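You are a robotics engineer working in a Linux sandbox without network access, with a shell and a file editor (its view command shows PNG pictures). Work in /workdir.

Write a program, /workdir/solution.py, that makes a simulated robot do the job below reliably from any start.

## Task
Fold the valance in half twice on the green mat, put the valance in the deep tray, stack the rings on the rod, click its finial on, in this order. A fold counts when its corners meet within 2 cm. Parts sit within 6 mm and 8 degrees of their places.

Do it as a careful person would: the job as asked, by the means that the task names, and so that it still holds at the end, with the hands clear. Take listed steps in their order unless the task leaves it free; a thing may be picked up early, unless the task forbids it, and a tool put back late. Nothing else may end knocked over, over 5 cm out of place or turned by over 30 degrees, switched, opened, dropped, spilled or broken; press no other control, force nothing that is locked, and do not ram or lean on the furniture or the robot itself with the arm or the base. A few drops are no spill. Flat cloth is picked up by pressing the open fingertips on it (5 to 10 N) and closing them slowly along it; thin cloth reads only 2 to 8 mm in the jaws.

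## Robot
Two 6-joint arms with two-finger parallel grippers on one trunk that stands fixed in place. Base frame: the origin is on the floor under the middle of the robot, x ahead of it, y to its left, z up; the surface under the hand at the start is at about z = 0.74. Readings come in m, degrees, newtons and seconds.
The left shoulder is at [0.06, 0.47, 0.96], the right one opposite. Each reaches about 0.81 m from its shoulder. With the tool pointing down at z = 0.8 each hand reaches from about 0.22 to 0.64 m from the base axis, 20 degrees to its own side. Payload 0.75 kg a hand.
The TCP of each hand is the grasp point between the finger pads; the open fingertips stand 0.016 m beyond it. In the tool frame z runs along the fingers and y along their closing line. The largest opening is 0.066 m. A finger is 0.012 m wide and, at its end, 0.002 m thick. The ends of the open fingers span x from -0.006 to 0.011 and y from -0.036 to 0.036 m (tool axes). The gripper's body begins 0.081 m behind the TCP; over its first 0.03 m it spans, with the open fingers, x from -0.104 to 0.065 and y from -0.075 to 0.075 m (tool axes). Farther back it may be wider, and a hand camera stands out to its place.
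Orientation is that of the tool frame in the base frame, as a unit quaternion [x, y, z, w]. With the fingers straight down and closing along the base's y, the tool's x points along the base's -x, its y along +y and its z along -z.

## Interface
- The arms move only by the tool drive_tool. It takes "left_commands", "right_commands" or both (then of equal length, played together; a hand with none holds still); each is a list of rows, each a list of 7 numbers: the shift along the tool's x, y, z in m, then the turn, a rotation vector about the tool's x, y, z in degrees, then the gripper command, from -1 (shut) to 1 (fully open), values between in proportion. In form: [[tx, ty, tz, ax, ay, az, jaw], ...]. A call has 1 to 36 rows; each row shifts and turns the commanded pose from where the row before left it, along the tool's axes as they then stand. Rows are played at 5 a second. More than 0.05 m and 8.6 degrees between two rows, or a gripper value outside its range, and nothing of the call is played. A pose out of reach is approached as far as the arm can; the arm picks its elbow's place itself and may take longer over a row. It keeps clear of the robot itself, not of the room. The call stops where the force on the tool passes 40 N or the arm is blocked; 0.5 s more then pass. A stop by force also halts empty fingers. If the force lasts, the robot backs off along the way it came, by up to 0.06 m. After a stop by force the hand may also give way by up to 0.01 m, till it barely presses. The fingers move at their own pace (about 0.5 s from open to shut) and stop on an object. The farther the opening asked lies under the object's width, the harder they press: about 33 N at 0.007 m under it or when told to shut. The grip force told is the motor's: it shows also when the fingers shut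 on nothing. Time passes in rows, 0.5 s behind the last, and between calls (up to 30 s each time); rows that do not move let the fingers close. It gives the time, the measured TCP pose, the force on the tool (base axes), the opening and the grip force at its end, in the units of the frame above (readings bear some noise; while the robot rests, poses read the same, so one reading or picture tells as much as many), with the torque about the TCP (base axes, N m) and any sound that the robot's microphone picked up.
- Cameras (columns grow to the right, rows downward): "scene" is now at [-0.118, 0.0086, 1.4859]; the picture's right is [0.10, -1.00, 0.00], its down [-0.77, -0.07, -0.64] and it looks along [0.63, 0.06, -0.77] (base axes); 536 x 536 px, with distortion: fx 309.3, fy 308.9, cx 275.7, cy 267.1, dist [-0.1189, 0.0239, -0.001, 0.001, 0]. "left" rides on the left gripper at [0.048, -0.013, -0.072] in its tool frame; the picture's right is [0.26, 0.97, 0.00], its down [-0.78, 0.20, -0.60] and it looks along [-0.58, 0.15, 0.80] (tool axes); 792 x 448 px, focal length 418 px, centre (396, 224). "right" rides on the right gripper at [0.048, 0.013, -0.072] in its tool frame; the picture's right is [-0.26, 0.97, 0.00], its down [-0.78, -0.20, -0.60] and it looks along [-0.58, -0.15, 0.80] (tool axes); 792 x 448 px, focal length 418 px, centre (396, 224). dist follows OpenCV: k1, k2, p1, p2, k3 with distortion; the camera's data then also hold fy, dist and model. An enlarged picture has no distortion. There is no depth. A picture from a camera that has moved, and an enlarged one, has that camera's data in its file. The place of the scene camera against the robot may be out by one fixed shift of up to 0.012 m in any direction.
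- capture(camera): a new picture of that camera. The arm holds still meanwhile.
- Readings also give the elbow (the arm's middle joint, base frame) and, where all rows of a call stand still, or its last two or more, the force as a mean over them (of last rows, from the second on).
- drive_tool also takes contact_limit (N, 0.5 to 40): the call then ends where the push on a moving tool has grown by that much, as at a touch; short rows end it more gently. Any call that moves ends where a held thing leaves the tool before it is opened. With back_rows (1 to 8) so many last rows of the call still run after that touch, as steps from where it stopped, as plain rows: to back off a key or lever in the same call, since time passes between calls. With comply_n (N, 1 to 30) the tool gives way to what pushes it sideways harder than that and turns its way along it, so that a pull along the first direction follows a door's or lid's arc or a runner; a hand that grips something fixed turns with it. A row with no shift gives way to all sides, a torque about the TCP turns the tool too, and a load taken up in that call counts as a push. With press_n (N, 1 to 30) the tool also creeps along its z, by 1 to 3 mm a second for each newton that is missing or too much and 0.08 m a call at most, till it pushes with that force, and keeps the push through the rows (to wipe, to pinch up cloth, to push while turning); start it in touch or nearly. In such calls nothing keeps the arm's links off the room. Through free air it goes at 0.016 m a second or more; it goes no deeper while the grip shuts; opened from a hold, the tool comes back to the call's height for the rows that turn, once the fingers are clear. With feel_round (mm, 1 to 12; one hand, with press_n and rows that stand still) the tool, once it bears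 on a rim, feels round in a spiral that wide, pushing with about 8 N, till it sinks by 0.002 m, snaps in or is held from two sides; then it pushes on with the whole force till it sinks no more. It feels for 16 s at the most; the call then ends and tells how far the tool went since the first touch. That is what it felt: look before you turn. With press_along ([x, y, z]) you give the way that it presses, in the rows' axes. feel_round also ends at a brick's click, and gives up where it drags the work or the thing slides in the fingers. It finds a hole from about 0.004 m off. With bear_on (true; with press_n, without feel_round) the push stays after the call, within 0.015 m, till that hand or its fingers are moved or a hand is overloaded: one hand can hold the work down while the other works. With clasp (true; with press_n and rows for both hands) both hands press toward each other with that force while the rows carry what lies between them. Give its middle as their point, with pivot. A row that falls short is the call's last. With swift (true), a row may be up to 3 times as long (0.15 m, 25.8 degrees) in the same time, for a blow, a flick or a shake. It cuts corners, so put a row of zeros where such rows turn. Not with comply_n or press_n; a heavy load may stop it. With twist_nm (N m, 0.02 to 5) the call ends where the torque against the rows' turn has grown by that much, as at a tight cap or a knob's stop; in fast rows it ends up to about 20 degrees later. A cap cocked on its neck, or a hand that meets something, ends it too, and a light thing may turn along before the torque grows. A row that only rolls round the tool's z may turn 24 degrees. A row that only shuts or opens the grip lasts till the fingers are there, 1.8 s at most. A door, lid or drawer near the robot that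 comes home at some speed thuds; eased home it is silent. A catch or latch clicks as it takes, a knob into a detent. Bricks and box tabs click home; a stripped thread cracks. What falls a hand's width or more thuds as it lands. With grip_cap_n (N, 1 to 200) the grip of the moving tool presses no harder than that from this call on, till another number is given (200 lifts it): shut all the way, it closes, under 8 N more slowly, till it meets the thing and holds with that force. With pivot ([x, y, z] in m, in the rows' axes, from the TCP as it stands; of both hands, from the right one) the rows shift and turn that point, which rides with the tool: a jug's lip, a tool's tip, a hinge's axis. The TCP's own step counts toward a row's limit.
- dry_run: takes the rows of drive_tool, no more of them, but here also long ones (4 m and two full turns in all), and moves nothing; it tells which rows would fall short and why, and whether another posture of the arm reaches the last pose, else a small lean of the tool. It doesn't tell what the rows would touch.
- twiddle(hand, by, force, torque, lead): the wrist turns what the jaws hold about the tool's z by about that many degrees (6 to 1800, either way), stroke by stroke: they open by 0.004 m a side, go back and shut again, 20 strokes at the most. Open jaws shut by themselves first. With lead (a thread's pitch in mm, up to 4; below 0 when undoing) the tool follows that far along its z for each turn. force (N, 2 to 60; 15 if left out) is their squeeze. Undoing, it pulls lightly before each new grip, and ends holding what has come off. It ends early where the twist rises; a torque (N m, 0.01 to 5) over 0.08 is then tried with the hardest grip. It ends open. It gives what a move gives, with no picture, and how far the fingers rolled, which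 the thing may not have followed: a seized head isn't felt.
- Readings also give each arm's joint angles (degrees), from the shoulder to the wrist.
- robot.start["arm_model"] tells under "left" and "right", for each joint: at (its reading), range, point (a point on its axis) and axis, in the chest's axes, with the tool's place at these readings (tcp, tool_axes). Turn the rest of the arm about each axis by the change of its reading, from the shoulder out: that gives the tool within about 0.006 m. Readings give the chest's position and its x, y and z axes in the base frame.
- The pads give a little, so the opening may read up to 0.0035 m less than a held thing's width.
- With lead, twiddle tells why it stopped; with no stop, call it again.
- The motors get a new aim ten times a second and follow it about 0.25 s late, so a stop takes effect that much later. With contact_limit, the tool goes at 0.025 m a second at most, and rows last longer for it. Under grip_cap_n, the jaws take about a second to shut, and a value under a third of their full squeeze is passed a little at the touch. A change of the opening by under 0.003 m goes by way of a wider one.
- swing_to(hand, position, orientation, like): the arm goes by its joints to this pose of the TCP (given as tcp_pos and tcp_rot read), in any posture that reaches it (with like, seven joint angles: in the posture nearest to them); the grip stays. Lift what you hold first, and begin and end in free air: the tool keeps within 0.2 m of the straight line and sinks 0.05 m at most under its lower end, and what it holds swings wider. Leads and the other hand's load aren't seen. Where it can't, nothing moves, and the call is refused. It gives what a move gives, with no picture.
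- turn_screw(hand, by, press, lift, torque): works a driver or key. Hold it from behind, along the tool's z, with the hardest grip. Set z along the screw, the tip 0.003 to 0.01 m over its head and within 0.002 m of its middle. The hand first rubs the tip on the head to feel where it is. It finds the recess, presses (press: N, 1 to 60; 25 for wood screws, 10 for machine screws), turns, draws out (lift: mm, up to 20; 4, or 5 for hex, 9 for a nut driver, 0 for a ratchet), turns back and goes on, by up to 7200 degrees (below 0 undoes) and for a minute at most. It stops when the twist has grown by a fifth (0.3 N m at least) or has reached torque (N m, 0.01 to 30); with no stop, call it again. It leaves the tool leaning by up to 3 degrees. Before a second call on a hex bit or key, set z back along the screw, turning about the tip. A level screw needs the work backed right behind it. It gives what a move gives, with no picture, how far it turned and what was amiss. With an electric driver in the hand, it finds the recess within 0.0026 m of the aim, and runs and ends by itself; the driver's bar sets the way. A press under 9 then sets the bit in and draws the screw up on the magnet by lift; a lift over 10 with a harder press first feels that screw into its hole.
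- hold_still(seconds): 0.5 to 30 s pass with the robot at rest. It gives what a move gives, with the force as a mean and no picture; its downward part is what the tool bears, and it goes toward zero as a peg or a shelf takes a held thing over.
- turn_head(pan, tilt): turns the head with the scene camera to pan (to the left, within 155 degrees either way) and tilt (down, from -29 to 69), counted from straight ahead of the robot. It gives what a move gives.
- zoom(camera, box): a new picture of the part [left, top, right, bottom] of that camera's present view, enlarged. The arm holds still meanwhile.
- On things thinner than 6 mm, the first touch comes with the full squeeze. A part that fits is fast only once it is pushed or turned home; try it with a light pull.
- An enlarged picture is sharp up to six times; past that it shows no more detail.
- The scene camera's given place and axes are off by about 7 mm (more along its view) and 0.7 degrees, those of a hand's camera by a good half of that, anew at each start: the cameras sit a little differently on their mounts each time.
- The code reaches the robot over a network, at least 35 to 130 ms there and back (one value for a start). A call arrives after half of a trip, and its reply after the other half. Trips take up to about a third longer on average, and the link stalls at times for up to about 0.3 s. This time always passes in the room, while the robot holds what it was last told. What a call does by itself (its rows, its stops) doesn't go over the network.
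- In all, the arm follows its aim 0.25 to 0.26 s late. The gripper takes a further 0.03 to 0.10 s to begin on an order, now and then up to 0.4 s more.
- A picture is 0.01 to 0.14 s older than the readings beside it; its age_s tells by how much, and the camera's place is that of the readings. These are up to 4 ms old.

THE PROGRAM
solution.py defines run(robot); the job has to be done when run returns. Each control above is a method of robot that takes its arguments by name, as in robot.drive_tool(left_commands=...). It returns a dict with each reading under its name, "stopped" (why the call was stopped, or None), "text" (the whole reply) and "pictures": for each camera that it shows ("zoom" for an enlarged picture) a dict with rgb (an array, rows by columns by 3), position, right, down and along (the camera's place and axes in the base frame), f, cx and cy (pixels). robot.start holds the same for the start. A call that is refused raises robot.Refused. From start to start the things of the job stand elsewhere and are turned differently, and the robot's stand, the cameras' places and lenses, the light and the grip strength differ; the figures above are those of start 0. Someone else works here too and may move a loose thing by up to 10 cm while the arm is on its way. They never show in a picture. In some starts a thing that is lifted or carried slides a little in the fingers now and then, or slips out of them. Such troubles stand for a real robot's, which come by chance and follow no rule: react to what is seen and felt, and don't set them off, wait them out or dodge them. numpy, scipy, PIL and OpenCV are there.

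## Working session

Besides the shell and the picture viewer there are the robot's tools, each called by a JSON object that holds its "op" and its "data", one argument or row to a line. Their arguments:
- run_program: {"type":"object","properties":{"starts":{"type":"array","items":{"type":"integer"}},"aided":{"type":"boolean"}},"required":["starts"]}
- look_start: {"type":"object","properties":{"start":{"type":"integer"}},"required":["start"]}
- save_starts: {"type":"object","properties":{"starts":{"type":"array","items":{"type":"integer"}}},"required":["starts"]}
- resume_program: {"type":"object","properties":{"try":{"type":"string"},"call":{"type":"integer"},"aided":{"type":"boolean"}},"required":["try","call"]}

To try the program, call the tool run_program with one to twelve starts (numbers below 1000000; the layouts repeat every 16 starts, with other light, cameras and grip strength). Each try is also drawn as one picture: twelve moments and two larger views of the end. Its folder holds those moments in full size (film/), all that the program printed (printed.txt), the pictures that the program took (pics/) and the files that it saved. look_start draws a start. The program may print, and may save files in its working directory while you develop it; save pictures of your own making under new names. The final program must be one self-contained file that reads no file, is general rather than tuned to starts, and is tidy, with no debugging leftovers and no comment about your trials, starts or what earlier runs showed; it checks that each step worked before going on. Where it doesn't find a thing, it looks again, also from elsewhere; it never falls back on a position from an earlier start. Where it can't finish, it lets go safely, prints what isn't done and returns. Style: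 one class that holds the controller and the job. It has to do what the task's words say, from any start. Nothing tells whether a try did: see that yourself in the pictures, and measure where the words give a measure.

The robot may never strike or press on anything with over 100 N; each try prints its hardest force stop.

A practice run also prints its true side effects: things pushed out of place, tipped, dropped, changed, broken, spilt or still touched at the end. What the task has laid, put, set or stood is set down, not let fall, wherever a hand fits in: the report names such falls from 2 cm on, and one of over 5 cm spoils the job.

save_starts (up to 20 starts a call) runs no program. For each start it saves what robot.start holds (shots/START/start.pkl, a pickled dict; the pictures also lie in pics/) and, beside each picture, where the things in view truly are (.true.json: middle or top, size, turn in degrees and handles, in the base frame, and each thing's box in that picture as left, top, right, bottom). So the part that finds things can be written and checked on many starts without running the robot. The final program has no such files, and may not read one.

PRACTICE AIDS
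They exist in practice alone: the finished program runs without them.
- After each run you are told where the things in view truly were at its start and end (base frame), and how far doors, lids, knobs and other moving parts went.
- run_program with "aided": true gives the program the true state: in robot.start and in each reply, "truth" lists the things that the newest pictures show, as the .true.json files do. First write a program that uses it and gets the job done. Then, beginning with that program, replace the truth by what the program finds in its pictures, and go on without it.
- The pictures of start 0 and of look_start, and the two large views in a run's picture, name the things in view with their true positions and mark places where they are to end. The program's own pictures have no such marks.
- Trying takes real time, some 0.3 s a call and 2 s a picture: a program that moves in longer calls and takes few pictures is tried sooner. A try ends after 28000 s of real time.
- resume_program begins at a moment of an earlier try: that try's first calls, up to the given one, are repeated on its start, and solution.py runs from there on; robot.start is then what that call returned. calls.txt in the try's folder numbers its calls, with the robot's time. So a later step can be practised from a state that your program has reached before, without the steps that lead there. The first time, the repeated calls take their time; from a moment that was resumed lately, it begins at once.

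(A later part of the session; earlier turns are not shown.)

View /workdir/v/t.png

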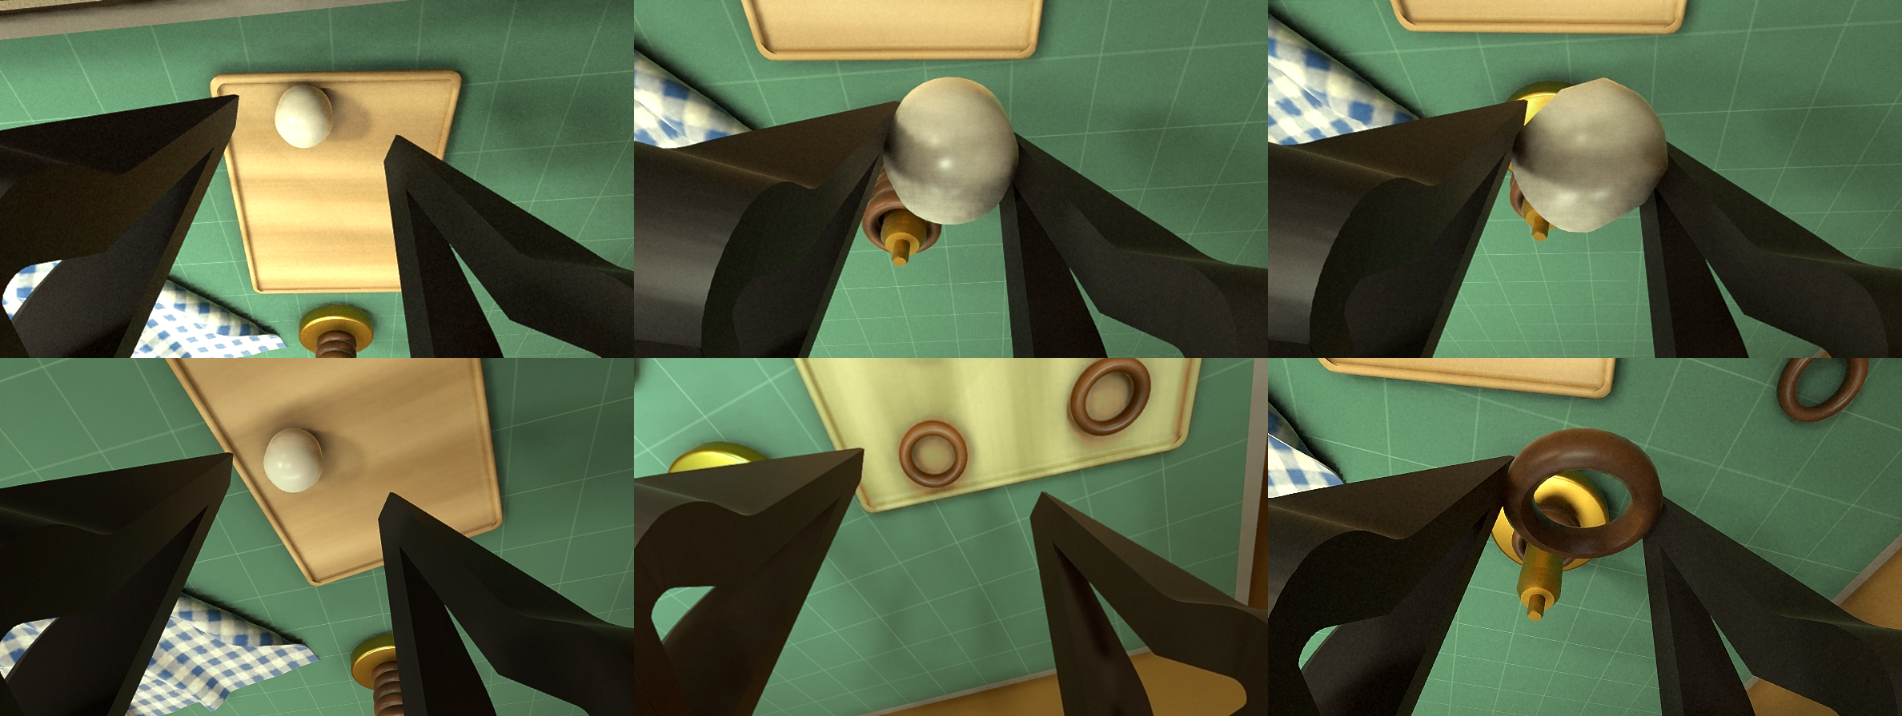

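```bash
cd /workdir; ls; wc -l src/*.py dev.py; cat mk.sh; cat src/00_head.py src/10_geom.py src/20_cam.py
```

```text
__pycache__
base.py
dev.py
e1.py
e10.py
e11.py
e12.py
e13.py
e14.py
e15.py
e16.py
e17.py
e18.py
e19.py
e2.py
e20.py
e21.py
e22.py
e23.py
e24.py
e25.py
e26.py
e27.py
e28.py
e29.py
e3.py
e30.py
e31.py
e32.py
e4.py
e5.py
e6.py
e7.py
e8.py
e9.py
fitarm.py
grid.py
mk.sh
pics
runs
sheet.py
shots
solution.py
src
start0
t.py
t_cal.py
t_cl.py
t_col.py
t_fin.py
t_fr.py
t_geo.py
t_loc.py
t_loc2.py
t_prof.py
t_st.py
tips.py
tools.py
v
   63 src/00_head.py
   47 src/10_geom.py
  123 src/20_cam.py
   91 src/30_arm.py
  104 src/40_move.py
   62 src/50_look.py
  102 src/53_locate.py
   34 src/55_find.py
   48 src/60_cloth.py
  262 src/70_rings.py
  200 dev.py
 1136 total
#!/bin/bash
# mk.sh exp.py : development build
cd /workdir; cat src/[0-8]*.py dev.py $1 > solution.py; python3 -m py_compile solution.py
"""Open out and fold a valance, lay it in the deep tray, stack the rings on the rod, click the finial on.

All places are kept in the frame of the cutting mat, whose printed grid serves to correct the
cameras and, through the hand cameras, the arms.  Poses are 4 x 4 matrices; a hand's pose is that
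of the point between its fingertips.
"""
import cv2
import numpy as np
from scipy import ndimage
from scipy.optimize import least_squares
from scipy.spatial.transform import Rotation

HANDS = ("left", "right")
UP = np.array([0.0, 0.0, 1.0])
MAT_Z = 0.74
MAT_RGB = np.array([85.0, 122.0, 88.0], np.float32)   # pictures are balanced to give the mat this colour
GRID = 0.05
MAX_GAP = 0.066
TIP = np.array([0.003, 0.0, 0.016])   # middle of the fingertips in the tool frame
PLEAT = 0.031                         # length of cloth that a pinch gathers
PINCH_GAP = 0.042
PRESS = 0.002                         # how far below the surface the fingertips are sent, for 5 to 10 N
REACH = 0.578                         # shoulder to wrist, with the elbow still a little bent


DEEP_TRAY = np.array([0.30, 0.24, 0.03])
RING_TRAY = np.array([0.21, 0.15, 0.009])
TRAY_FLOOR = 0.005
RING_RADIUS, RING_HEIGHT = 0.021, 0.0105
BASE_RADIUS, BASE_HEIGHT = 0.040, 0.0155
SHAFT_RADIUS, SHAFT_TOP, PEG_TOP = 0.0113, 0.078, 0.089
FINIAL = ((0.015, 0), (0.0167, 0.003), (0.017, 0.018), (0.0132, 0.027), (0.006, 0.031))   # radius and height
PARTS = {"ring": (RING_RADIUS, RING_HEIGHT / 2), "finial": (0.0165, 0.014)}   # radius and its height
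LIKE_ENOUGH = {"ring": 0.35, "finial": 0.35, "rod": 0.35, "deep tray": 0.55, "ring tray": 0.55}


class Failed(Exception):
    """A step could not be finished."""


class Job:
    def __init__(self, robot):
        self.robot = robot
        self.state = robot.start
        self.phase = None                                  # where the grid's lines lie
        self.scene_error = np.eye(4)
        self.gains = {}
        self.stacked = 0
        self.misses = []
        self.shoulder, self.links = {}, {}
        for hand in HANDS:
            model = robot.start["arm_model"][hand]
            points = np.array([model["point"][i] for i in (1, 3, 5)] + [model["tcp"]])
            self.shoulder[hand] = points[0] + robot.start["chest position"]
            self.links[hand] = np.linalg.norm(np.diff(points, axis=0), axis=1)
        self.errors = {hand: np.zeros(19) for hand in HANDS}
        self.sightings = {hand: [] for hand in HANDS}
        self.tip_pixels = {}
        self.command = {hand: self.reading(hand) for hand in HANDS}
        self.goal = {hand: self.where(hand) for hand in HANDS}
        self.adrift = set(HANDS)                           # hands whose command isn't known exactly
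        self.gap = {hand: MAX_GAP for hand in HANDS}

    # ------------------------------------------------------------------ geometry

    @staticmethod
    def pose(position=(0, 0, 0), axes=np.eye(3)):
        pose = np.eye(4)
        pose[:3, :3], pose[:3, 3] = axes, position
        return pose

    @staticmethod
    def turn(vector):
        return cv2.Rodrigues(np.asarray(vector, float))[0]

    @staticmethod
    def turn_of(axes):
        return Rotation.from_matrix(axes).as_rotvec()

    @staticmethod
    def unit(vector):
        vector = np.asarray(vector, float)
        return vector / max(np.linalg.norm(vector), 1e-12)

    @staticmethod
    def at(point, height):
        """The point over the given one at this height above the mat."""
        return np.array([point[0], point[1], MAT_Z + height])

    @staticmethod
    def left_of(direction):
        return np.array([-direction[1], direction[0]])

    def shifted(self, pose, shift):
        return self.pose(pose[:3, 3] + shift, pose[:3, :3])

    def between(self, first, second, part):
        turn = self.turn_of(second[:3, :3] @ first[:3, :3].T)
        return self.pose(first[:3, 3] + part * (second[:3, 3] - first[:3, 3]),
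                         self.turn(part * turn) @ first[:3, :3])

    def apart(self, first, second):
        """Distance and angle in degrees between two poses."""
        return (np.linalg.norm(second[:3, 3] - first[:3, 3]),
                np.degrees(np.linalg.norm(self.turn_of(first[:3, :3].T @ second[:3, :3]))))

    def downward(self, position, yaw=0.0, lean=0.0, roll=0.0):
        """Fingers down, the hand camera looking along yaw; the fingertips lean that way and roll to the left of it."""
        return self.pose(position, Rotation.from_euler("ZXY", [yaw, roll, 180 - lean], degrees=True).as_matrix())

    # ------------------------------------------------------------------ cameras

    def camera_pose(self, picture):
        axes = np.stack([picture["right"], picture["down"], picture["along"]], axis=1)
        return self.pose(picture["position"], Rotation.from_matrix(axes).as_matrix())

    @staticmethod
    def rays(view, pixels):
        """Directions of pixels in the camera's own axes."""
        pixels = np.asarray(pixels, float).reshape(-1, 2) + 0.5
        return np.c_[(pixels - (view["cx"], view["cy"])) / view["f"], np.ones(len(pixels))]

    @staticmethod
    def project(view, points):
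        local = (np.asarray(points, float) - view["pose"][:3, 3]) @ view["pose"][:3, :3]
        depth = np.maximum(local[..., 2:], 1e-3)
        return local[..., :2] / depth * view["f"] + (view["cx"] - 0.5, view["cy"] - 0.5)

    def on_level(self, view, pixels, height):
        """Where the rays of pixels meet the level at this height above the mat."""
        rays = self.rays(view, pixels) @ view["pose"][:3, :3].T
        origin = view["pose"][:3, 3]
        return origin + rays * (MAT_Z + height - origin[2]) / np.minimum(rays[:, 2:], -1e-3)

    @staticmethod
    def colours(rgb):
        """Logarithms of red, green and blue as multiples of the mat's."""
        return cv2.split(np.log((cv2.GaussianBlur(rgb, (0, 0), 0.8) + 3) / (MAT_RGB + 3)))

    def is_mat(self, rgb):
        red, green, blue = self.colours(rgb)
        return (np.abs(red - green) < 0.24) & (np.abs(blue - green) < 0.2) & (green > -1.2)

    def balanced(self, camera, rgb):
        """The picture without the camera's colour cast; at first the mat is taken to be its greenest bright part."""
        rgb = rgb.astype(np.float32)
        if camera not in self.gains:
            red, green, blue = self.colours(cv2.GaussianBlur(rgb, (0, 0), 2))
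            bright = green > np.percentile(green, 90) - 0.9
            tint = np.stack([red - green, blue - green], axis=-1)[bright]
            greenest = tint[:, 0] + 0.25 * tint[:, 1]
            self.gains[camera] = MAT_RGB / np.median(rgb[bright][greenest < np.percentile(greenest, 15)], axis=0)
        clipped = rgb > 248
        mat = self.is_mat(rgb * self.gains[camera]) & ~clipped.any(axis=2)
        if mat.mean() > 0.05:
            self.gains[camera] = MAT_RGB / np.median(rgb[mat], axis=0)
        rgb *= self.gains[camera]
        return np.where(clipped, rgb.max(axis=2, keepdims=True), rgb)

    def grid_marks(self, view):
        """Rays to the middles of the mat's lines, and the normals of the planes that hold the lines."""
        inside = ndimage.binary_erosion(self.is_mat(view["rgb"]), iterations=5)
        if inside.sum() < 500:
            return np.zeros((0, 3)), np.zeros((0, 3))
        level = np.log(view["rgb"].sum(axis=2) + 30)
        gx, gy, gxx, gxy, gyy = (ndimage.gaussian_filter(level, 1.6, order=order)
                                 for order in ((0, 1), (1, 0), (0, 2), (1, 1), (2, 0)))
        weight = np.hypot((gxx - gyy) / 2, gxy) * inside * (gxx + gyy < 0)
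        angle = np.arctan2(-cv2.GaussianBlur(2 * gxy * weight, (0, 0), 3),
                           -cv2.GaussianBlur((gxx - gyy) * weight, (0, 0), 3)) / 2
        nx, ny = np.cos(angle), np.sin(angle)
        bend = gxx * nx * nx + 2 * gxy * nx * ny + gyy * ny * ny
        offset = -(gx * nx + gy * ny) / np.minimum(bend, -1e-9)
        crest = inside & (bend < -3 * np.median(np.abs(bend[inside]))) & (np.abs(offset) < 0.6)
        _, labels, stats, _ = cv2.connectedComponentsWithStats(crest.astype(np.uint8))
        crest &= (stats[:, 4] >= 10)[labels]
        rows, columns = np.nonzero(crest)
        pixels = np.c_[columns + (offset * nx)[crest], rows + (offset * ny)[crest]]
        rays = self.rays(view, pixels)
        normals = np.cross(rays, self.rays(view, pixels + np.c_[-ny[crest], nx[crest]]))
        return rays, normals / np.linalg.norm(normals, axis=1, keepdims=True)

    def level_by_grid(self, rays, normals, axes):
        """Camera axes in which the mat's lines run along x and y."""
        for width in (0.12, 0.08, 0.05, 0.04, 0.03, 0.03):
            turned = normals @ axes.T
            along = np.eye(3)[(np.abs(turned[:, 1]) < np.abs(turned[:, 0])).astype(int)]
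            miss = (turned * along).sum(axis=1)
            weight = ((rays @ axes.T)[:, 2] < -0.3) / (1 + (miss / width) ** 2) ** 2
            slope = np.cross(turned, along)
            step = np.linalg.solve(slope.T @ (slope * weight[:, None]) + 0.3 * np.eye(3), slope.T @ (weight * miss))
            axes = self.turn(-step) @ axes
        return axes

    def fit_grid(self, views, guess, rough):
        """The pose near the guess from which the views show the mat's grid, or None."""
        rays, normals = (np.vstack(part) for part in zip(*map(self.grid_marks, views)))
        if len(rays) < 300:
            return None
        axes = self.level_by_grid(rays, normals, guess[:3, :3]) if rough else guess[:3, :3]
        turned = np.abs(normals @ axes.T)[:, :2]
        keep = (turned.min(axis=1) < 0.12) & ((rays @ axes.T)[:, 2] < -0.35)
        rays, across = rays[keep], turned[keep].argmax(axis=1)
        if np.bincount(across, minlength=2).min() < 100:
            return None
        each, sides = np.arange(len(rays)), np.eye(3)[across]
        down = rays @ axes.T
        spread = down[:, :2] / -down[:, 2:]
        heights = guess[2, 3] - MAT_Z + np.arange(-0.025, 0.025, 0.001)
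        waves = np.exp(2j * np.pi / GRID * np.outer(heights, spread[each, across]) - (spread ** 2).sum(axis=1) / 2)
        sums = waves @ sides[:, :2]
        best = np.abs(sums).sum(axis=1).argmax()
        place = np.r_[-np.angle(sums[best]) * GRID / (2 * np.pi), heights[best]]
        for width in (8, 6, 4, 3, 2, 1.5, 1, 1):
            down = rays @ axes.T
            spread = down[:, :2] / -down[:, 2:]
            slant = spread[each, across]
            miss = (place[across] + place[2] * slant + GRID / 2) % GRID - GRID / 2
            pixel = place[2] * np.sqrt((1 + (spread ** 2).sum(axis=1)) * (1 + slant ** 2)) / views[0]["f"]
            weight = 1 / (pixel * (1 + (miss / width / np.maximum(0.001, 0.7 * pixel)) ** 2)) ** 2
            push = place[2] * (sides + np.outer(slant, UP)) / -down[:, 2:]
            slope = np.c_[np.cross(down, push), sides[:, :2], slant]
            normal = slope.T @ (slope * weight[:, None]) + 1e3 * np.eye(6)
            step = -np.linalg.solve(normal, slope.T @ (weight * miss))
            axes, place = self.turn(step[:3]) @ axes, place + step[3:]
        doubt = np.sqrt(np.diag(np.linalg.inv(normal)))
        if np.mean(np.abs(miss) < 1.2 * pixel) < 0.9 or doubt[:3].max() > 0.002 or doubt[3:].max() > 0.0012:
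            return None
        if self.phase is None:
            self.phase = guess[:2, 3] - place[:2]
        shift = (place[:2] + self.phase - guess[:2, 3] + GRID / 2) % GRID - GRID / 2
        return self.pose(self.at(guess[:2, 3] + shift, place[2]), axes)
```

```bash
cd /workdir; cat src/30_arm.py src/40_move.py src/50_look.py
```

```text
    # ------------------------------------------------------------------ arm model

    def reading(self, hand):
        return self.pose(self.state[hand + "_tcp_pos"], Rotation.from_quat(self.state[hand + "_tcp_rot"]).as_matrix())

    def joints(self, hand, tool):
        """Axis of each joint, and a point on it, with the tool at this pose and the elbow up."""
        upper, fore, palm = self.links[hand]
        shoulder, wrist = self.shoulder[hand], tool[:3, 3] - palm * tool[:3, 2]
        span = min(np.linalg.norm(wrist - shoulder), upper + fore - 1e-4)
        out = self.unit(wrist - shoulder)
        hinge = self.unit(np.cross(UP, out))
        foot = (span ** 2 + upper ** 2 - fore ** 2) / (2 * span)
        elbow = shoulder + foot * out + np.sqrt(max(upper ** 2 - foot ** 2, 0)) * np.cross(out, hinge)
        forearm = self.unit(wrist - elbow)
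        return [(UP, shoulder), (hinge, shoulder), (hinge, elbow), (forearm, wrist),
                (self.unit(np.cross(forearm, tool[:3, 2])), wrist), (tool[:3, 2], wrist)]

    def arm_error(self, hand, joints, errors):
        """The motion that takes the tool from where it is read to where it is."""
        shoulder, elbow = joints[0][1], joints[2][1]
        tilt = self.turn([*errors[9:11], 0])
        motion = self.pose(shoulder - tilt @ shoulder + errors[6:9], tilt)
        stretch = {2: errors[11] * self.unit(elbow - shoulder), 3: errors[12] * joints[3][0]}
        for index, (axis, point) in enumerate(joints):
            turn = self.turn(axis * errors[index])
            motion = motion @ self.pose(point - turn @ point + stretch.get(index, 0), turn)
        return motion

    def true_pose(self, hand, read):
        return self.arm_error(hand, self.joints(hand, read), self.errors[hand]) @ read @ self.pose(TIP)

    def command_for(self, hand, pose):
        tool = read = pose @ self.pose(-TIP)
        for _ in range(4):
            read = np.linalg.inv(self.arm_error(hand, self.joints(hand, read), self.errors[hand])) @ tool
        return read

    def where(self, hand):
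        return self.true_pose(hand, self.reading(hand))

    def mounted(self, mount, errors):
        """The hand camera's true pose in the tool frame, from the one that is told."""
        return self.pose(mount[:3, 3] + errors[13:16], self.turn(errors[16:19]) @ mount[:3, :3])

    def fit_arm(self, hand):
        """Joint offsets, link lengths and camera mount that explain all that the hand camera has seen."""
        usual = np.repeat([0.03, 0.06, 0.008, 0.005, 0.001, 0.005, 0.007], [3, 3, 3, 2, 2, 3, 3])

        def misses(errors):
            parts = [errors / usual]
            for read, joints, mount, seen in self.sightings[hand]:
                camera = self.arm_error(hand, joints, errors) @ read @ self.mounted(mount, errors)
                parts += [(camera[:3, 3] - seen[:3, 3]) / 0.0004,
                          cv2.Rodrigues(camera[:3, :3] @ seen[:3, :3].T)[0].ravel() / 0.0015]
            if hand in self.tip_pixels:
                view, pixels = self.tip_pixels[hand]
                camera = dict(view, pose=self.mounted(view["mount"], errors))
                parts.append((self.project(camera, self.tip_corners(hand)) - pixels).ravel() / 2)
            return np.concatenate(parts)

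        wanted = self.command_for(hand, self.goal[hand])
        self.errors[hand] = least_squares(misses, self.errors[hand], x_scale=usual, loss="soft_l1", f_scale=2,
                                          max_nfev=15).x
        self.goal[hand] = self.true_pose(hand, wanted)

    @staticmethod
    def tip_corners(hand):
        """The four inner corners of the open fingertips in the tool frame."""
        side = (MAX_GAP / 2 + 0.0006) * (1 if hand == "left" else -1)
        return TIP + [(0.0048, -side, 0), (-0.0048, -side, 0), (0.0048, side, 0), (-0.0048, side, 0)]

    def find_tips(self, hand, views):
        """Find the open fingertips: what stays dark in views of different backgrounds."""
        rgb = np.array([cv2.GaussianBlur(view["rgb"], (0, 0), 0.7) for view in views], np.float32)
        green = np.sort(rgb[..., 1] - 0.5 * rgb[..., 0], axis=0)[-2]
        dark = green < 0.55 * np.median(green[:60])
        flip = 1 if hand == "left" else -1
        expected = self.project(dict(views[0], pose=self.mounted(views[0]["mount"], self.errors[hand])),
                                self.tip_corners(hand))
        rows, columns = np.nonzero(ndimage.binary_opening(dark))
        points, pixels = np.c_[columns, rows], []
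        for near, way in zip(expected, ((1, -1), (1, 0.25), (-0.3, -1), (-1, -0.15))):
            close = points[np.abs(points - near).max(axis=1) < 55]
            if not len(close):
                return
            score = close @ (way[0] * flip, way[1])
            pixels.append(close[score > score.max() - 0.7].mean(axis=0))
        if np.abs(pixels - expected).max() < 45:
            self.tip_pixels[hand] = ({key: views[0][key] for key in ("f", "cx", "cy", "mount")}, np.array(pixels))

    # ------------------------------------------------------------------ moving

    def joint_change(self, joints, start, end):
        """The small turns of the joints that take the tool from start to end."""
        columns = [np.r_[np.cross(axis, start[:3, 3] - point), axis] for axis, point in joints]
        motion = np.r_[end[:3, 3] - start[:3, 3], self.turn_of(end[:3, :3] @ start[:3, :3].T)]
        return np.linalg.lstsq(np.transpose(columns), motion, rcond=3e-3)[0]

    @staticmethod
    def slack(joints):
        """How far each joint rests from its command after turning forward, and after turning back."""
        weight = joints[5][1] + 0.1 * joints[5][0]
        arm, forearm = (np.linalg.norm((weight - joints[index][1])[:2]) for index in (1, 2))
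        sag = [0, min(2.8 * arm - 0.24, 1.2), np.clip(7.7 * forearm - 1.5, 0.4, 1.4), 0, 0, 0.05]
        friction = [np.interp(arm, (0.35, 0.6), (0.35, 0.15)), min(0.1 + 1.3 * arm, 0.78), 0.5, 0.2, 0.18, 0.35]
        return np.radians(np.subtract(sag, friction)), np.radians(np.add(sag, friction))

    def commands(self, hand, poses, insist):
        """Commands that lead the poses by as much as the joints will stay behind."""
        last, command, commands = self.reading(hand), self.command[hand], []
        lag = self.joint_change(self.joints(hand, last), command, last)
        for pose in poses:
            if pose is not None:
                wanted = self.command_for(hand, pose)
                joints = self.joints(hand, wanted)
                low, high = self.slack(joints)
                if insist:
                    low, high = np.minimum(low, lag), np.maximum(high, lag)
                lag = np.clip(lag - 8 * self.joint_change(joints, last, wanted), low, high)
                led = self.arm_error(hand, joints, np.r_[-lag, np.zeros(13)]) @ wanted
                length, angle = self.apart(command, led)
                last, command = wanted, self.between(command, led, 1 / max(1, length / 0.049, angle / 8.4))
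            commands.append(command)
        return commands

    def row(self, start, end, gap):
        shift = start[:3, :3].T @ (end[:3, 3] - start[:3, 3])
        turn = np.degrees(self.turn_of(start[:3, :3].T @ end[:3, :3]))
        return [float(value) for value in (*shift, *turn, np.clip(2 * gap / MAX_GAP - 1, -1, 1))]

    def play(self, steps, insist=False, **options):
        """Play one call of (pose, gap) steps for each hand named; no pose holds still.  True if it ran to its end."""
        rows, ends = {}, {}
        for hand, own in steps.items():
            poses, gaps = zip(*own)
            commands = [self.command[hand]] + self.commands(hand, poses, insist)
            rows[hand + "_commands"] = [self.row(*step) for step in zip(commands, commands[1:], gaps)]
            ends[hand] = commands[-1]
        self.state = self.robot.drive_tool(**rows, **options)
        whole = not self.state["stopped"] and "out of reach" not in self.state["text"]
        for hand, own in steps.items():
            self.gap[hand] = own[-1][1]
            if whole and "press_n" not in options:
                self.command[hand] = ends[hand]
                self.goal[hand] = ([self.goal[hand]] + [pose for pose, _ in own if pose is not None])[-1]
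            else:
                self.command[hand], self.goal[hand] = self.reading(hand), self.where(hand)
                self.adrift.add(hand)
        return whole

    def move(self, paths, speed=0.2, gap=None, rest=0, **options):
        """Take the hands together through their lists of poses, the jaws going to gap on the way."""
        poses = {hand: [self.goal[hand]] + (path if isinstance(path, list) else [path]) for hand, path in paths.items()}
        steps = {hand: [] for hand in paths}
        for leg in range(len(next(iter(poses.values()))) - 1):
            length, angle = np.max([self.apart(*own[leg:leg + 2]) for own in poses.values()], axis=0)
            count = int(np.ceil(max(1, angle / 7.5, 5 * length / speed) - 1e-3))
            for hand, own in poses.items():
                steps[hand] += [(self.between(own[leg], own[leg + 1], (index + 1) / count),
                                 self.gap[hand] if gap is None else gap) for index in range(count)]
        steps = {hand: own + own[-1:] * rest for hand, own in steps.items()}
        for first in range(0, len(next(iter(steps.values()))), 36):
            if not self.play({hand: own[first:first + 36] for hand, own in steps.items()}, **options):
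                return False
        return True

    def settle(self, hands, within=0.001, tries=3):
        """Take out what the joints' friction has left between the hands and their goals."""
        for _ in range(tries):
            off = [hand for hand in hands if self.apart(self.where(hand), self.goal[hand])[0] > within]
            if not off:
                break
            self.play({hand: [(self.goal[hand], self.gap[hand])] for hand in off}, insist=True)

    def grip(self, hands, gap, rows=1, **options):
        """Bring the jaws to this gap, evenly over so many rows."""
        return self.play({hand: [(None, own) for own in np.linspace(self.gap[hand], gap, rows + 1)[1:]]
                          for hand in hands}, **options)

    def anchor(self, hand):
        """After a stop the robot's command isn't known exactly; in free air, set it anew."""
        if hand in self.adrift:
            command = self.command_for(hand, self.goal[hand])
            self.state = self.robot.swing_to(hand=hand, position=command[:3, 3].tolist(),
                                             orientation=Rotation.from_matrix(command[:3, :3]).as_quat().tolist(),
                                             like=list(map(float, self.state[hand + "_joint angles"])))
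            self.command[hand] = command
            self.adrift.remove(hand)

    def can_reach(self, hand, poses):
        commands = [self.command[hand]] + [self.command_for(hand, pose) for pose in poses]
        rows = [self.row(*step, self.gap[hand]) for step in zip(commands, commands[1:])]
        return "every row is in reach" in self.robot.dry_run(**{hand + "_commands": rows})

    # ------------------------------------------------------------------ looking

    def hand_view(self, hand, learn=True):
        """A picture of a hand's camera with its true pose; the grid in it improves the arm's model."""
        picture = self.robot.capture(camera=hand)["pictures"][hand]
        read, told = self.reading(hand), self.camera_pose(picture)
        mount, joints = np.linalg.inv(read) @ told, self.joints(hand, read)
        guess = self.arm_error(hand, joints, self.errors[hand]) @ read @ self.mounted(mount, self.errors[hand])
        view = dict(picture, rgb=self.balanced(hand, picture["rgb"]), mount=mount, pose=guess)
        seen = self.fit_grid([view], guess, rough=len(self.sightings[hand]) < 2)
        if seen is not None:
            view["pose"] = seen
            if learn:
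                self.sightings[hand].append((read, joints, mount, seen))
                self.fit_arm(hand)
        return view

    def scene_view(self, centre, size):
        """An enlarged picture of the scene camera that is about size wide at centre."""
        head = self.head
        local = (centre - head["pose"][:3, 3]) @ head["pose"][:3, :3]
        lens = np.array([[head["f"], 0, head["cx"]], [0, head.get("fy", head["f"]), head["cy"]], [0, 0, 1]])
        middle = cv2.projectPoints(local[None], np.zeros(3), np.zeros(3), lens, head.get("dist"))[0].ravel()
        limits = np.array(head["rgb"].shape[1::-1])
        half = np.clip(size / 2 * head["f"] / local[2], limits.min() / 12, limits.min() / 2)
        middle = np.clip(middle, half, limits - half)
        box = [int(round(value)) for value in (*(middle - half), *(middle + half))]
        picture = self.robot.zoom(camera="scene", box=box)["pictures"]["zoom"]
        return dict(picture, rgb=self.balanced("scene", picture["rgb"]), pose=self.camera_pose(picture) @ self.scene_error)

    def top_view(self, view, centre, size, height=0.0, pixel=0.001):
        """The view redrawn from above, and the place on the mat of each of its pixels."""
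        steps = (np.arange(round(size / pixel)) + 0.5) * pixel - size / 2
        places = np.stack(np.meshgrid(centre[0] - steps, centre[1] - steps, indexing="ij"), axis=-1)
        pixels = self.project(view, np.dstack([places, np.full(places.shape[:2], MAT_Z + height)])).astype(np.float32)
        return cv2.remap(view["rgb"], pixels[..., 0], pixels[..., 1], cv2.INTER_LINEAR), places

    def rest_pose(self, hand):
        side = 1 if hand == "left" else -1
        return self.downward(self.at((0.24, 0.44 * side), 0.3), -15 * side)

    def calibrate(self):
        """Show each hand camera the mat from several poses, then set the scene camera right."""
        self.head = dict(self.robot.start["pictures"]["scene"])
        self.head["pose"] = self.camera_pose(self.head)
        views = {hand: [] for hand in HANDS}
        for hand in HANDS:
            self.anchor(hand)
        for x, y, height, yaw, lean in ((0.34, 0.18, 0.19, 10, 0), (0.56, 0.17, 0.15, -25, 25), (0.56, 0.3, 0.16, -70, 0),
                                        (0.42, 0.4, 0.15, -110, 0), (0.3, 0.3, 0.15, -45, -12)):
            self.move({hand: self.downward(self.at((x, y * side), height), yaw * side, lean)
                       for hand, side in zip(HANDS, (1, -1))}, gap=MAX_GAP, rest=1)
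            for hand in HANDS:
                views[hand].append(self.hand_view(hand))
        for hand in HANDS:
            self.find_tips(hand, views[hand])
            self.fit_arm(hand)
        self.move({hand: self.rest_pose(hand) for hand in HANDS})
        views = [self.scene_view(self.at(centre, 0), 0.5) for centre in ((0.5, 0.3), (0.55, -0.15))]
        seen = self.fit_grid(views, views[0]["pose"], rough=False)
        self.scene_error = np.linalg.inv(views[0]["pose"]) @ seen
```

```bash
cd /workdir; cat src/53_locate.py src/55_find.py src/60_cloth.py
```

```text
    # ------------------------------------------------------------------ finding solid things

    @staticmethod
    def lathe(profile, angles=range(0, 360, 10)):
        """Points of a (radius, height) profile turned about the vertical."""
        return np.array([(radius * np.cos(angle), radius * np.sin(angle), height)
                         for radius, height in profile for angle in np.radians(angles)])

    def shape(self, kind):
        """A thing as convex parts, with the origin under its middle."""
        arc = np.radians(np.arange(-90, 270, 30))
        if kind == "ring":
            section = np.c_[RING_RADIUS - 0.0038 + 0.0038 * np.cos(arc), RING_HEIGHT / 2 * (1 + np.sin(arc))]
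            return [self.lathe(section, (start, start + 15)) for start in range(0, 360, 15)]
        if kind == "rod":
            stack = [(RING_RADIUS, BASE_HEIGHT), (RING_RADIUS, BASE_HEIGHT + (self.stacked - 0.3) * RING_HEIGHT)]
            return [self.lathe(profile) for profile in (
                [(BASE_RADIUS, 0), (BASE_RADIUS, BASE_HEIGHT - 0.001)], stack,
                [(SHAFT_RADIUS, 0), (SHAFT_RADIUS, SHAFT_TOP - 0.005), (0.0085, SHAFT_TOP)], [(0.004, 0), (0.004, PEG_TOP)])]
        if kind == "finial":
            return [self.lathe(FINIAL)]
        size = DEEP_TRAY if kind == "deep tray" else RING_TRAY
        return [size * [(x, y, z) for x in (-0.5, 0.5) for y in (-0.5, 0.5) for z in (0, 1)]]

    def likeness(self, kind, rgb, pixel):
        """How much each pixel looks like the thing, from -1 to 1; the dark fingers and the picture's margin say nothing."""
        red, green, blue = self.colours(rgb)
        if kind == "ring":
            browner = ndimage.white_tophat(1.5 * red - 2.5 * green, int(0.05 / pixel))
            likeness = np.min([red - green - 0.42, browner - 0.62, blue - green + 0.75], axis=0) / 0.12
        elif kind == "finial":
            likeness = np.maximum(np.min([red - green - 0.22, blue - green + 0.1, blue + 0.45], axis=0), blue - 0.6) / 0.07
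        elif kind == "rod":
            likeness = (np.hypot(red - green, blue - green) - 0.3) / 0.15
        else:
            likeness = (np.minimum(red - green, red - blue) - 0.28) / 0.15
        hidden = cv2.dilate(((red < -0.55) & (red - green > 0.2)).astype(np.uint8), self.disc(2))
        return np.clip(likeness, -1, 1) * (1 - hidden), 1.0 - hidden.astype(np.float32)

    def stencil(self, view, parts, foot, level, pixel):
        """A filter for the outline that the parts, standing at foot, show in a top view drawn at this level."""
        eye, outlines = view["pose"][:3, 3], []
        for part in parts:
            rays = part + foot - eye
            outlines.append((foot - eye - rays * (MAT_Z + level - eye[2]) / rays[:, 2:])[:, 1::-1] / pixel)
        half = int(np.abs(np.vstack(outlines)).max()) + 8
        inside = np.zeros((3 * (2 * half + 1),) * 2, np.uint8)
        for outline in outlines:
            cv2.fillConvexPoly(inside, cv2.convexHull(np.int32(np.round(16 * (3 * (outline + half) + 1)))), 1, shift=4)
        depth = (cv2.distanceTransform(inside, cv2.DIST_L2, 5) - cv2.distanceTransform(1 - inside, cv2.DIST_L2, 5)) / 3
        return cv2.resize(depth * np.exp(-depth ** 2 / 8), (2 * half + 1,) * 2, interpolation=cv2.INTER_AREA)

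    def locate(self, view, kind, near, search, floor=0.0, yaws=(0.0,), pixel=0.0005):
        """The places within search of near where the view shows such a thing, as (score, place, yaw), best first."""
        parts = self.shape(kind)
        level = floor + parts[0][:, 2].mean()
        stencils = [self.stencil(view, [part @ self.turn(np.radians(yaw) * UP).T for part in parts],
                                 self.at(near, floor), level, pixel) for yaw in yaws]
        steps, most = int(search / pixel) + 1, max(map(len, stencils))
        rgb, _ = self.top_view(view, near, (most + 2 * steps) * pixel, level, pixel)
        likeness, seen = self.likeness(kind, rgb, pixel)
        stencils = [np.pad(stencil, (most - len(stencil)) // 2) for stencil in stencils]
        scores = [cv2.matchTemplate(likeness, stencil, cv2.TM_CCORR)
                  / np.maximum(cv2.matchTemplate(seen, np.abs(stencil), cv2.TM_CCORR), 0.35 * np.abs(stencil).sum())
                  for stencil in stencils]
        best, found = np.max(scores, axis=0), []
        peaks = (best == ndimage.maximum_filter(best, int(0.03 / pixel))) & (best > 0.2)
        for row, column in np.argwhere(peaks[1:-1, 1:-1]) + 1:
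            index = np.argmax([score[row, column] for score in scores])
            lines = scores[index][row - 1:row + 2, column], scores[index][row, column - 1:column + 2]
            fine = [(a - c) / min(2 * (a - 2 * b + c), -1e-6) for a, b, c in lines]
            place = near[:2] - pixel * (np.array([row, column]) - steps + np.clip(fine, -1, 1))
            window = np.s_[row:row + most, column:column + most]
            inner = np.maximum(stencils[index], 0)
            filled = np.sum(inner * likeness[window]) / max(np.sum(inner * seen[window]), 0.3 * inner.sum())
            found.append((min(best[row, column], filled), place, yaws[index]))
        return sorted(found, key=lambda item: -item[0])

    def silhouette(self, view, parts, foot):
        mask = np.zeros(view["rgb"].shape[:2], np.uint8)
        for part in parts:
            cv2.fillConvexPoly(mask, cv2.convexHull(np.int32(np.round(self.project(view, part + foot)))), 1)
        return mask

    def without(self, view, kind, foot):
        """The view with a thing blacked out."""
        hidden = cv2.dilate(self.silhouette(view, self.shape(kind), foot), self.disc(2))
        return dict(view, rgb=view["rgb"] * (1 - hidden)[..., None])

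    def find(self, view, kind, near, search, floor=0.0, pixel=0.0005):
        """The place of the best match that is good enough, or None."""
        found = self.locate(view, kind, near, search, floor, pixel=pixel)
        return found[0][1] if found and found[0][0] > LIKE_ENOUGH[kind] else None

    def find_tray(self, view, kind, near):
        """A tray's middle and the direction of its long side in degrees, or None."""
        found = self.locate(view, kind, near, 0.2, yaws=np.arange(-90, 90, 3), pixel=0.003)
        if found and found[0][0] > LIKE_ENOUGH[kind]:
            found = self.locate(view, kind, found[0][1], 0.01, yaws=found[0][2] + np.arange(-3, 3.1, 0.5), pixel=0.001) + found
            return found[0][1:]
        return None

    # ------------------------------------------------------------------ finding things

    @staticmethod
    def disc(radius):
        return cv2.getStructuringElement(cv2.MORPH_ELLIPSE, (2 * int(radius) + 1,) * 2)

    def cloth_mask(self, rgb):
        """The valance in a top view: blue checks and the pale ones next to them."""
        red, green, blue = np.exp(self.colours(rgb))
        checks = ndimage.binary_opening((blue > 1.22 * red) & (blue > 1.22 * green), iterations=2)
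        mask = (green ** 2 < 0.8 * red * blue) & (blue > 0.68 * red) & ((blue > 0.7) | (blue > 1.3 * red))
        mask &= ndimage.distance_transform_edt(~checks) < 24
        labels, count = ndimage.label(ndimage.binary_opening(ndimage.binary_fill_holes(mask)))
        if not count or checks.sum() < 300:
            return None
        return labels == 1 + np.argmax(ndimage.sum(checks, labels, np.arange(count) + 1))

    def see_cloth(self, centre, size):
        """The valance's outline on the mat, counterclockwise, and the top view that shows it."""
        for centre, size in ((centre, size), ((0.48, 0.0), 1.0)):
            rgb, places = self.top_view(self.scene_view(self.at(centre, 0), size), centre, size, 0.003)
            mask = self.cloth_mask(rgb)
            if mask is not None and not (mask[[0, -1]].any() or mask[:, [0, -1]].any()):
                break
        if mask is None:
            raise Failed("the valance is not in view")
        contour = max(cv2.findContours(mask.astype(np.uint8), cv2.RETR_EXTERNAL, cv2.CHAIN_APPROX_NONE)[0], key=len)
        return {"outline": places[contour[:, 0, 1], contour[:, 0, 0]], "rgb": rgb, "mask": mask, "places": places}

    def extreme(self, outline, direction):
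        """The tip of an outline in this direction."""
        score = outline @ self.unit(direction)
        return outline[score > score.max() - 0.0015].mean(axis=0) + 0.0015 * self.unit(direction)

    # ------------------------------------------------------------------ handling cloth

    def wrist_span(self, hand, pose):
        return np.linalg.norm(pose[:3, 3] - (self.links[hand][2] + TIP[2]) * pose[:3, 2] - self.shoulder[hand])

    def reachable(self, hand, pose, axis=None):
        """The pose, leaning about a level axis by as much as the arm needs to reach it."""
        if axis is None:
            axis = self.unit(np.cross(pose[:3, 3] - self.shoulder[hand], UP))
        for lean in np.radians(np.arange(0, 60, 1)):
            leaning = self.pose(pose[:3, 3], self.turn(lean * axis) @ pose[:3, :3])
            if self.wrist_span(hand, leaning) <= REACH:
                break
        return leaning

    def across(self, hand, point, closing, lean=0.0):
        """A pose at the point whose fingers close along this direction, leaning outward as needed."""
        ahead = self.left_of(closing)
        ahead = ahead * np.sign(ahead @ (point - self.shoulder[hand])[:2])
        pose = self.downward(point, np.degrees(np.arctan2(ahead[1], ahead[0])), lean)
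        return self.reachable(hand, pose, -pose[:3, 1])

    def shut(self, poses, gap, rows):
        """Move the hands evenly to the poses while the jaws go to gap."""
        parts = np.linspace(0, 1, rows + 1)[1:]
        return self.play({hand: [(self.between(self.goal[hand], pose, part), self.gap[hand] + part * (gap - self.gap[hand]))
                                 for part in parts] for hand, pose in poses.items()})

    def pinch(self, holds, floor=0.0, lean=0.0):
        """Pleat up the cloth at each hand's (point on an edge, inward direction); the inner finger stays put."""
        down, shut = {}, {}
        for hand, (edge, inward) in holds.items():
            pose = self.across(hand, self.at(edge + (PLEAT - PINCH_GAP / 2) * inward, floor), inward, lean)
            down[hand] = self.shifted(pose, (0.005 * np.linalg.norm(pose[:2, 2]) - PRESS) * UP)
            shut[hand] = self.shifted(down[hand], np.r_[PINCH_GAP / 2 * inward, 0])
        self.move({hand: [self.shifted(pose, height * UP) for height in (0.09, 0.03)] for hand, pose in down.items()},
                  gap=PINCH_GAP)
        self.move(down, speed=0.05)
        if not self.shut(shut, 0.0, 7):
            self.shut(shut, 0.0, 3)

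    def let_go(self, outward):
        """Open the outer fingers away from the inner ones, so that the pleats unfold outward, and rise."""
        self.shut({hand: self.shifted(self.goal[hand], np.r_[PINCH_GAP / 2 * way, 0]) for hand, way in outward.items()},
                  PINCH_GAP, 4)
        self.move({hand: self.shifted(self.goal[hand], np.r_[0.01 * way, 0.08]) for hand, way in outward.items()},
                  speed=0.12)
```

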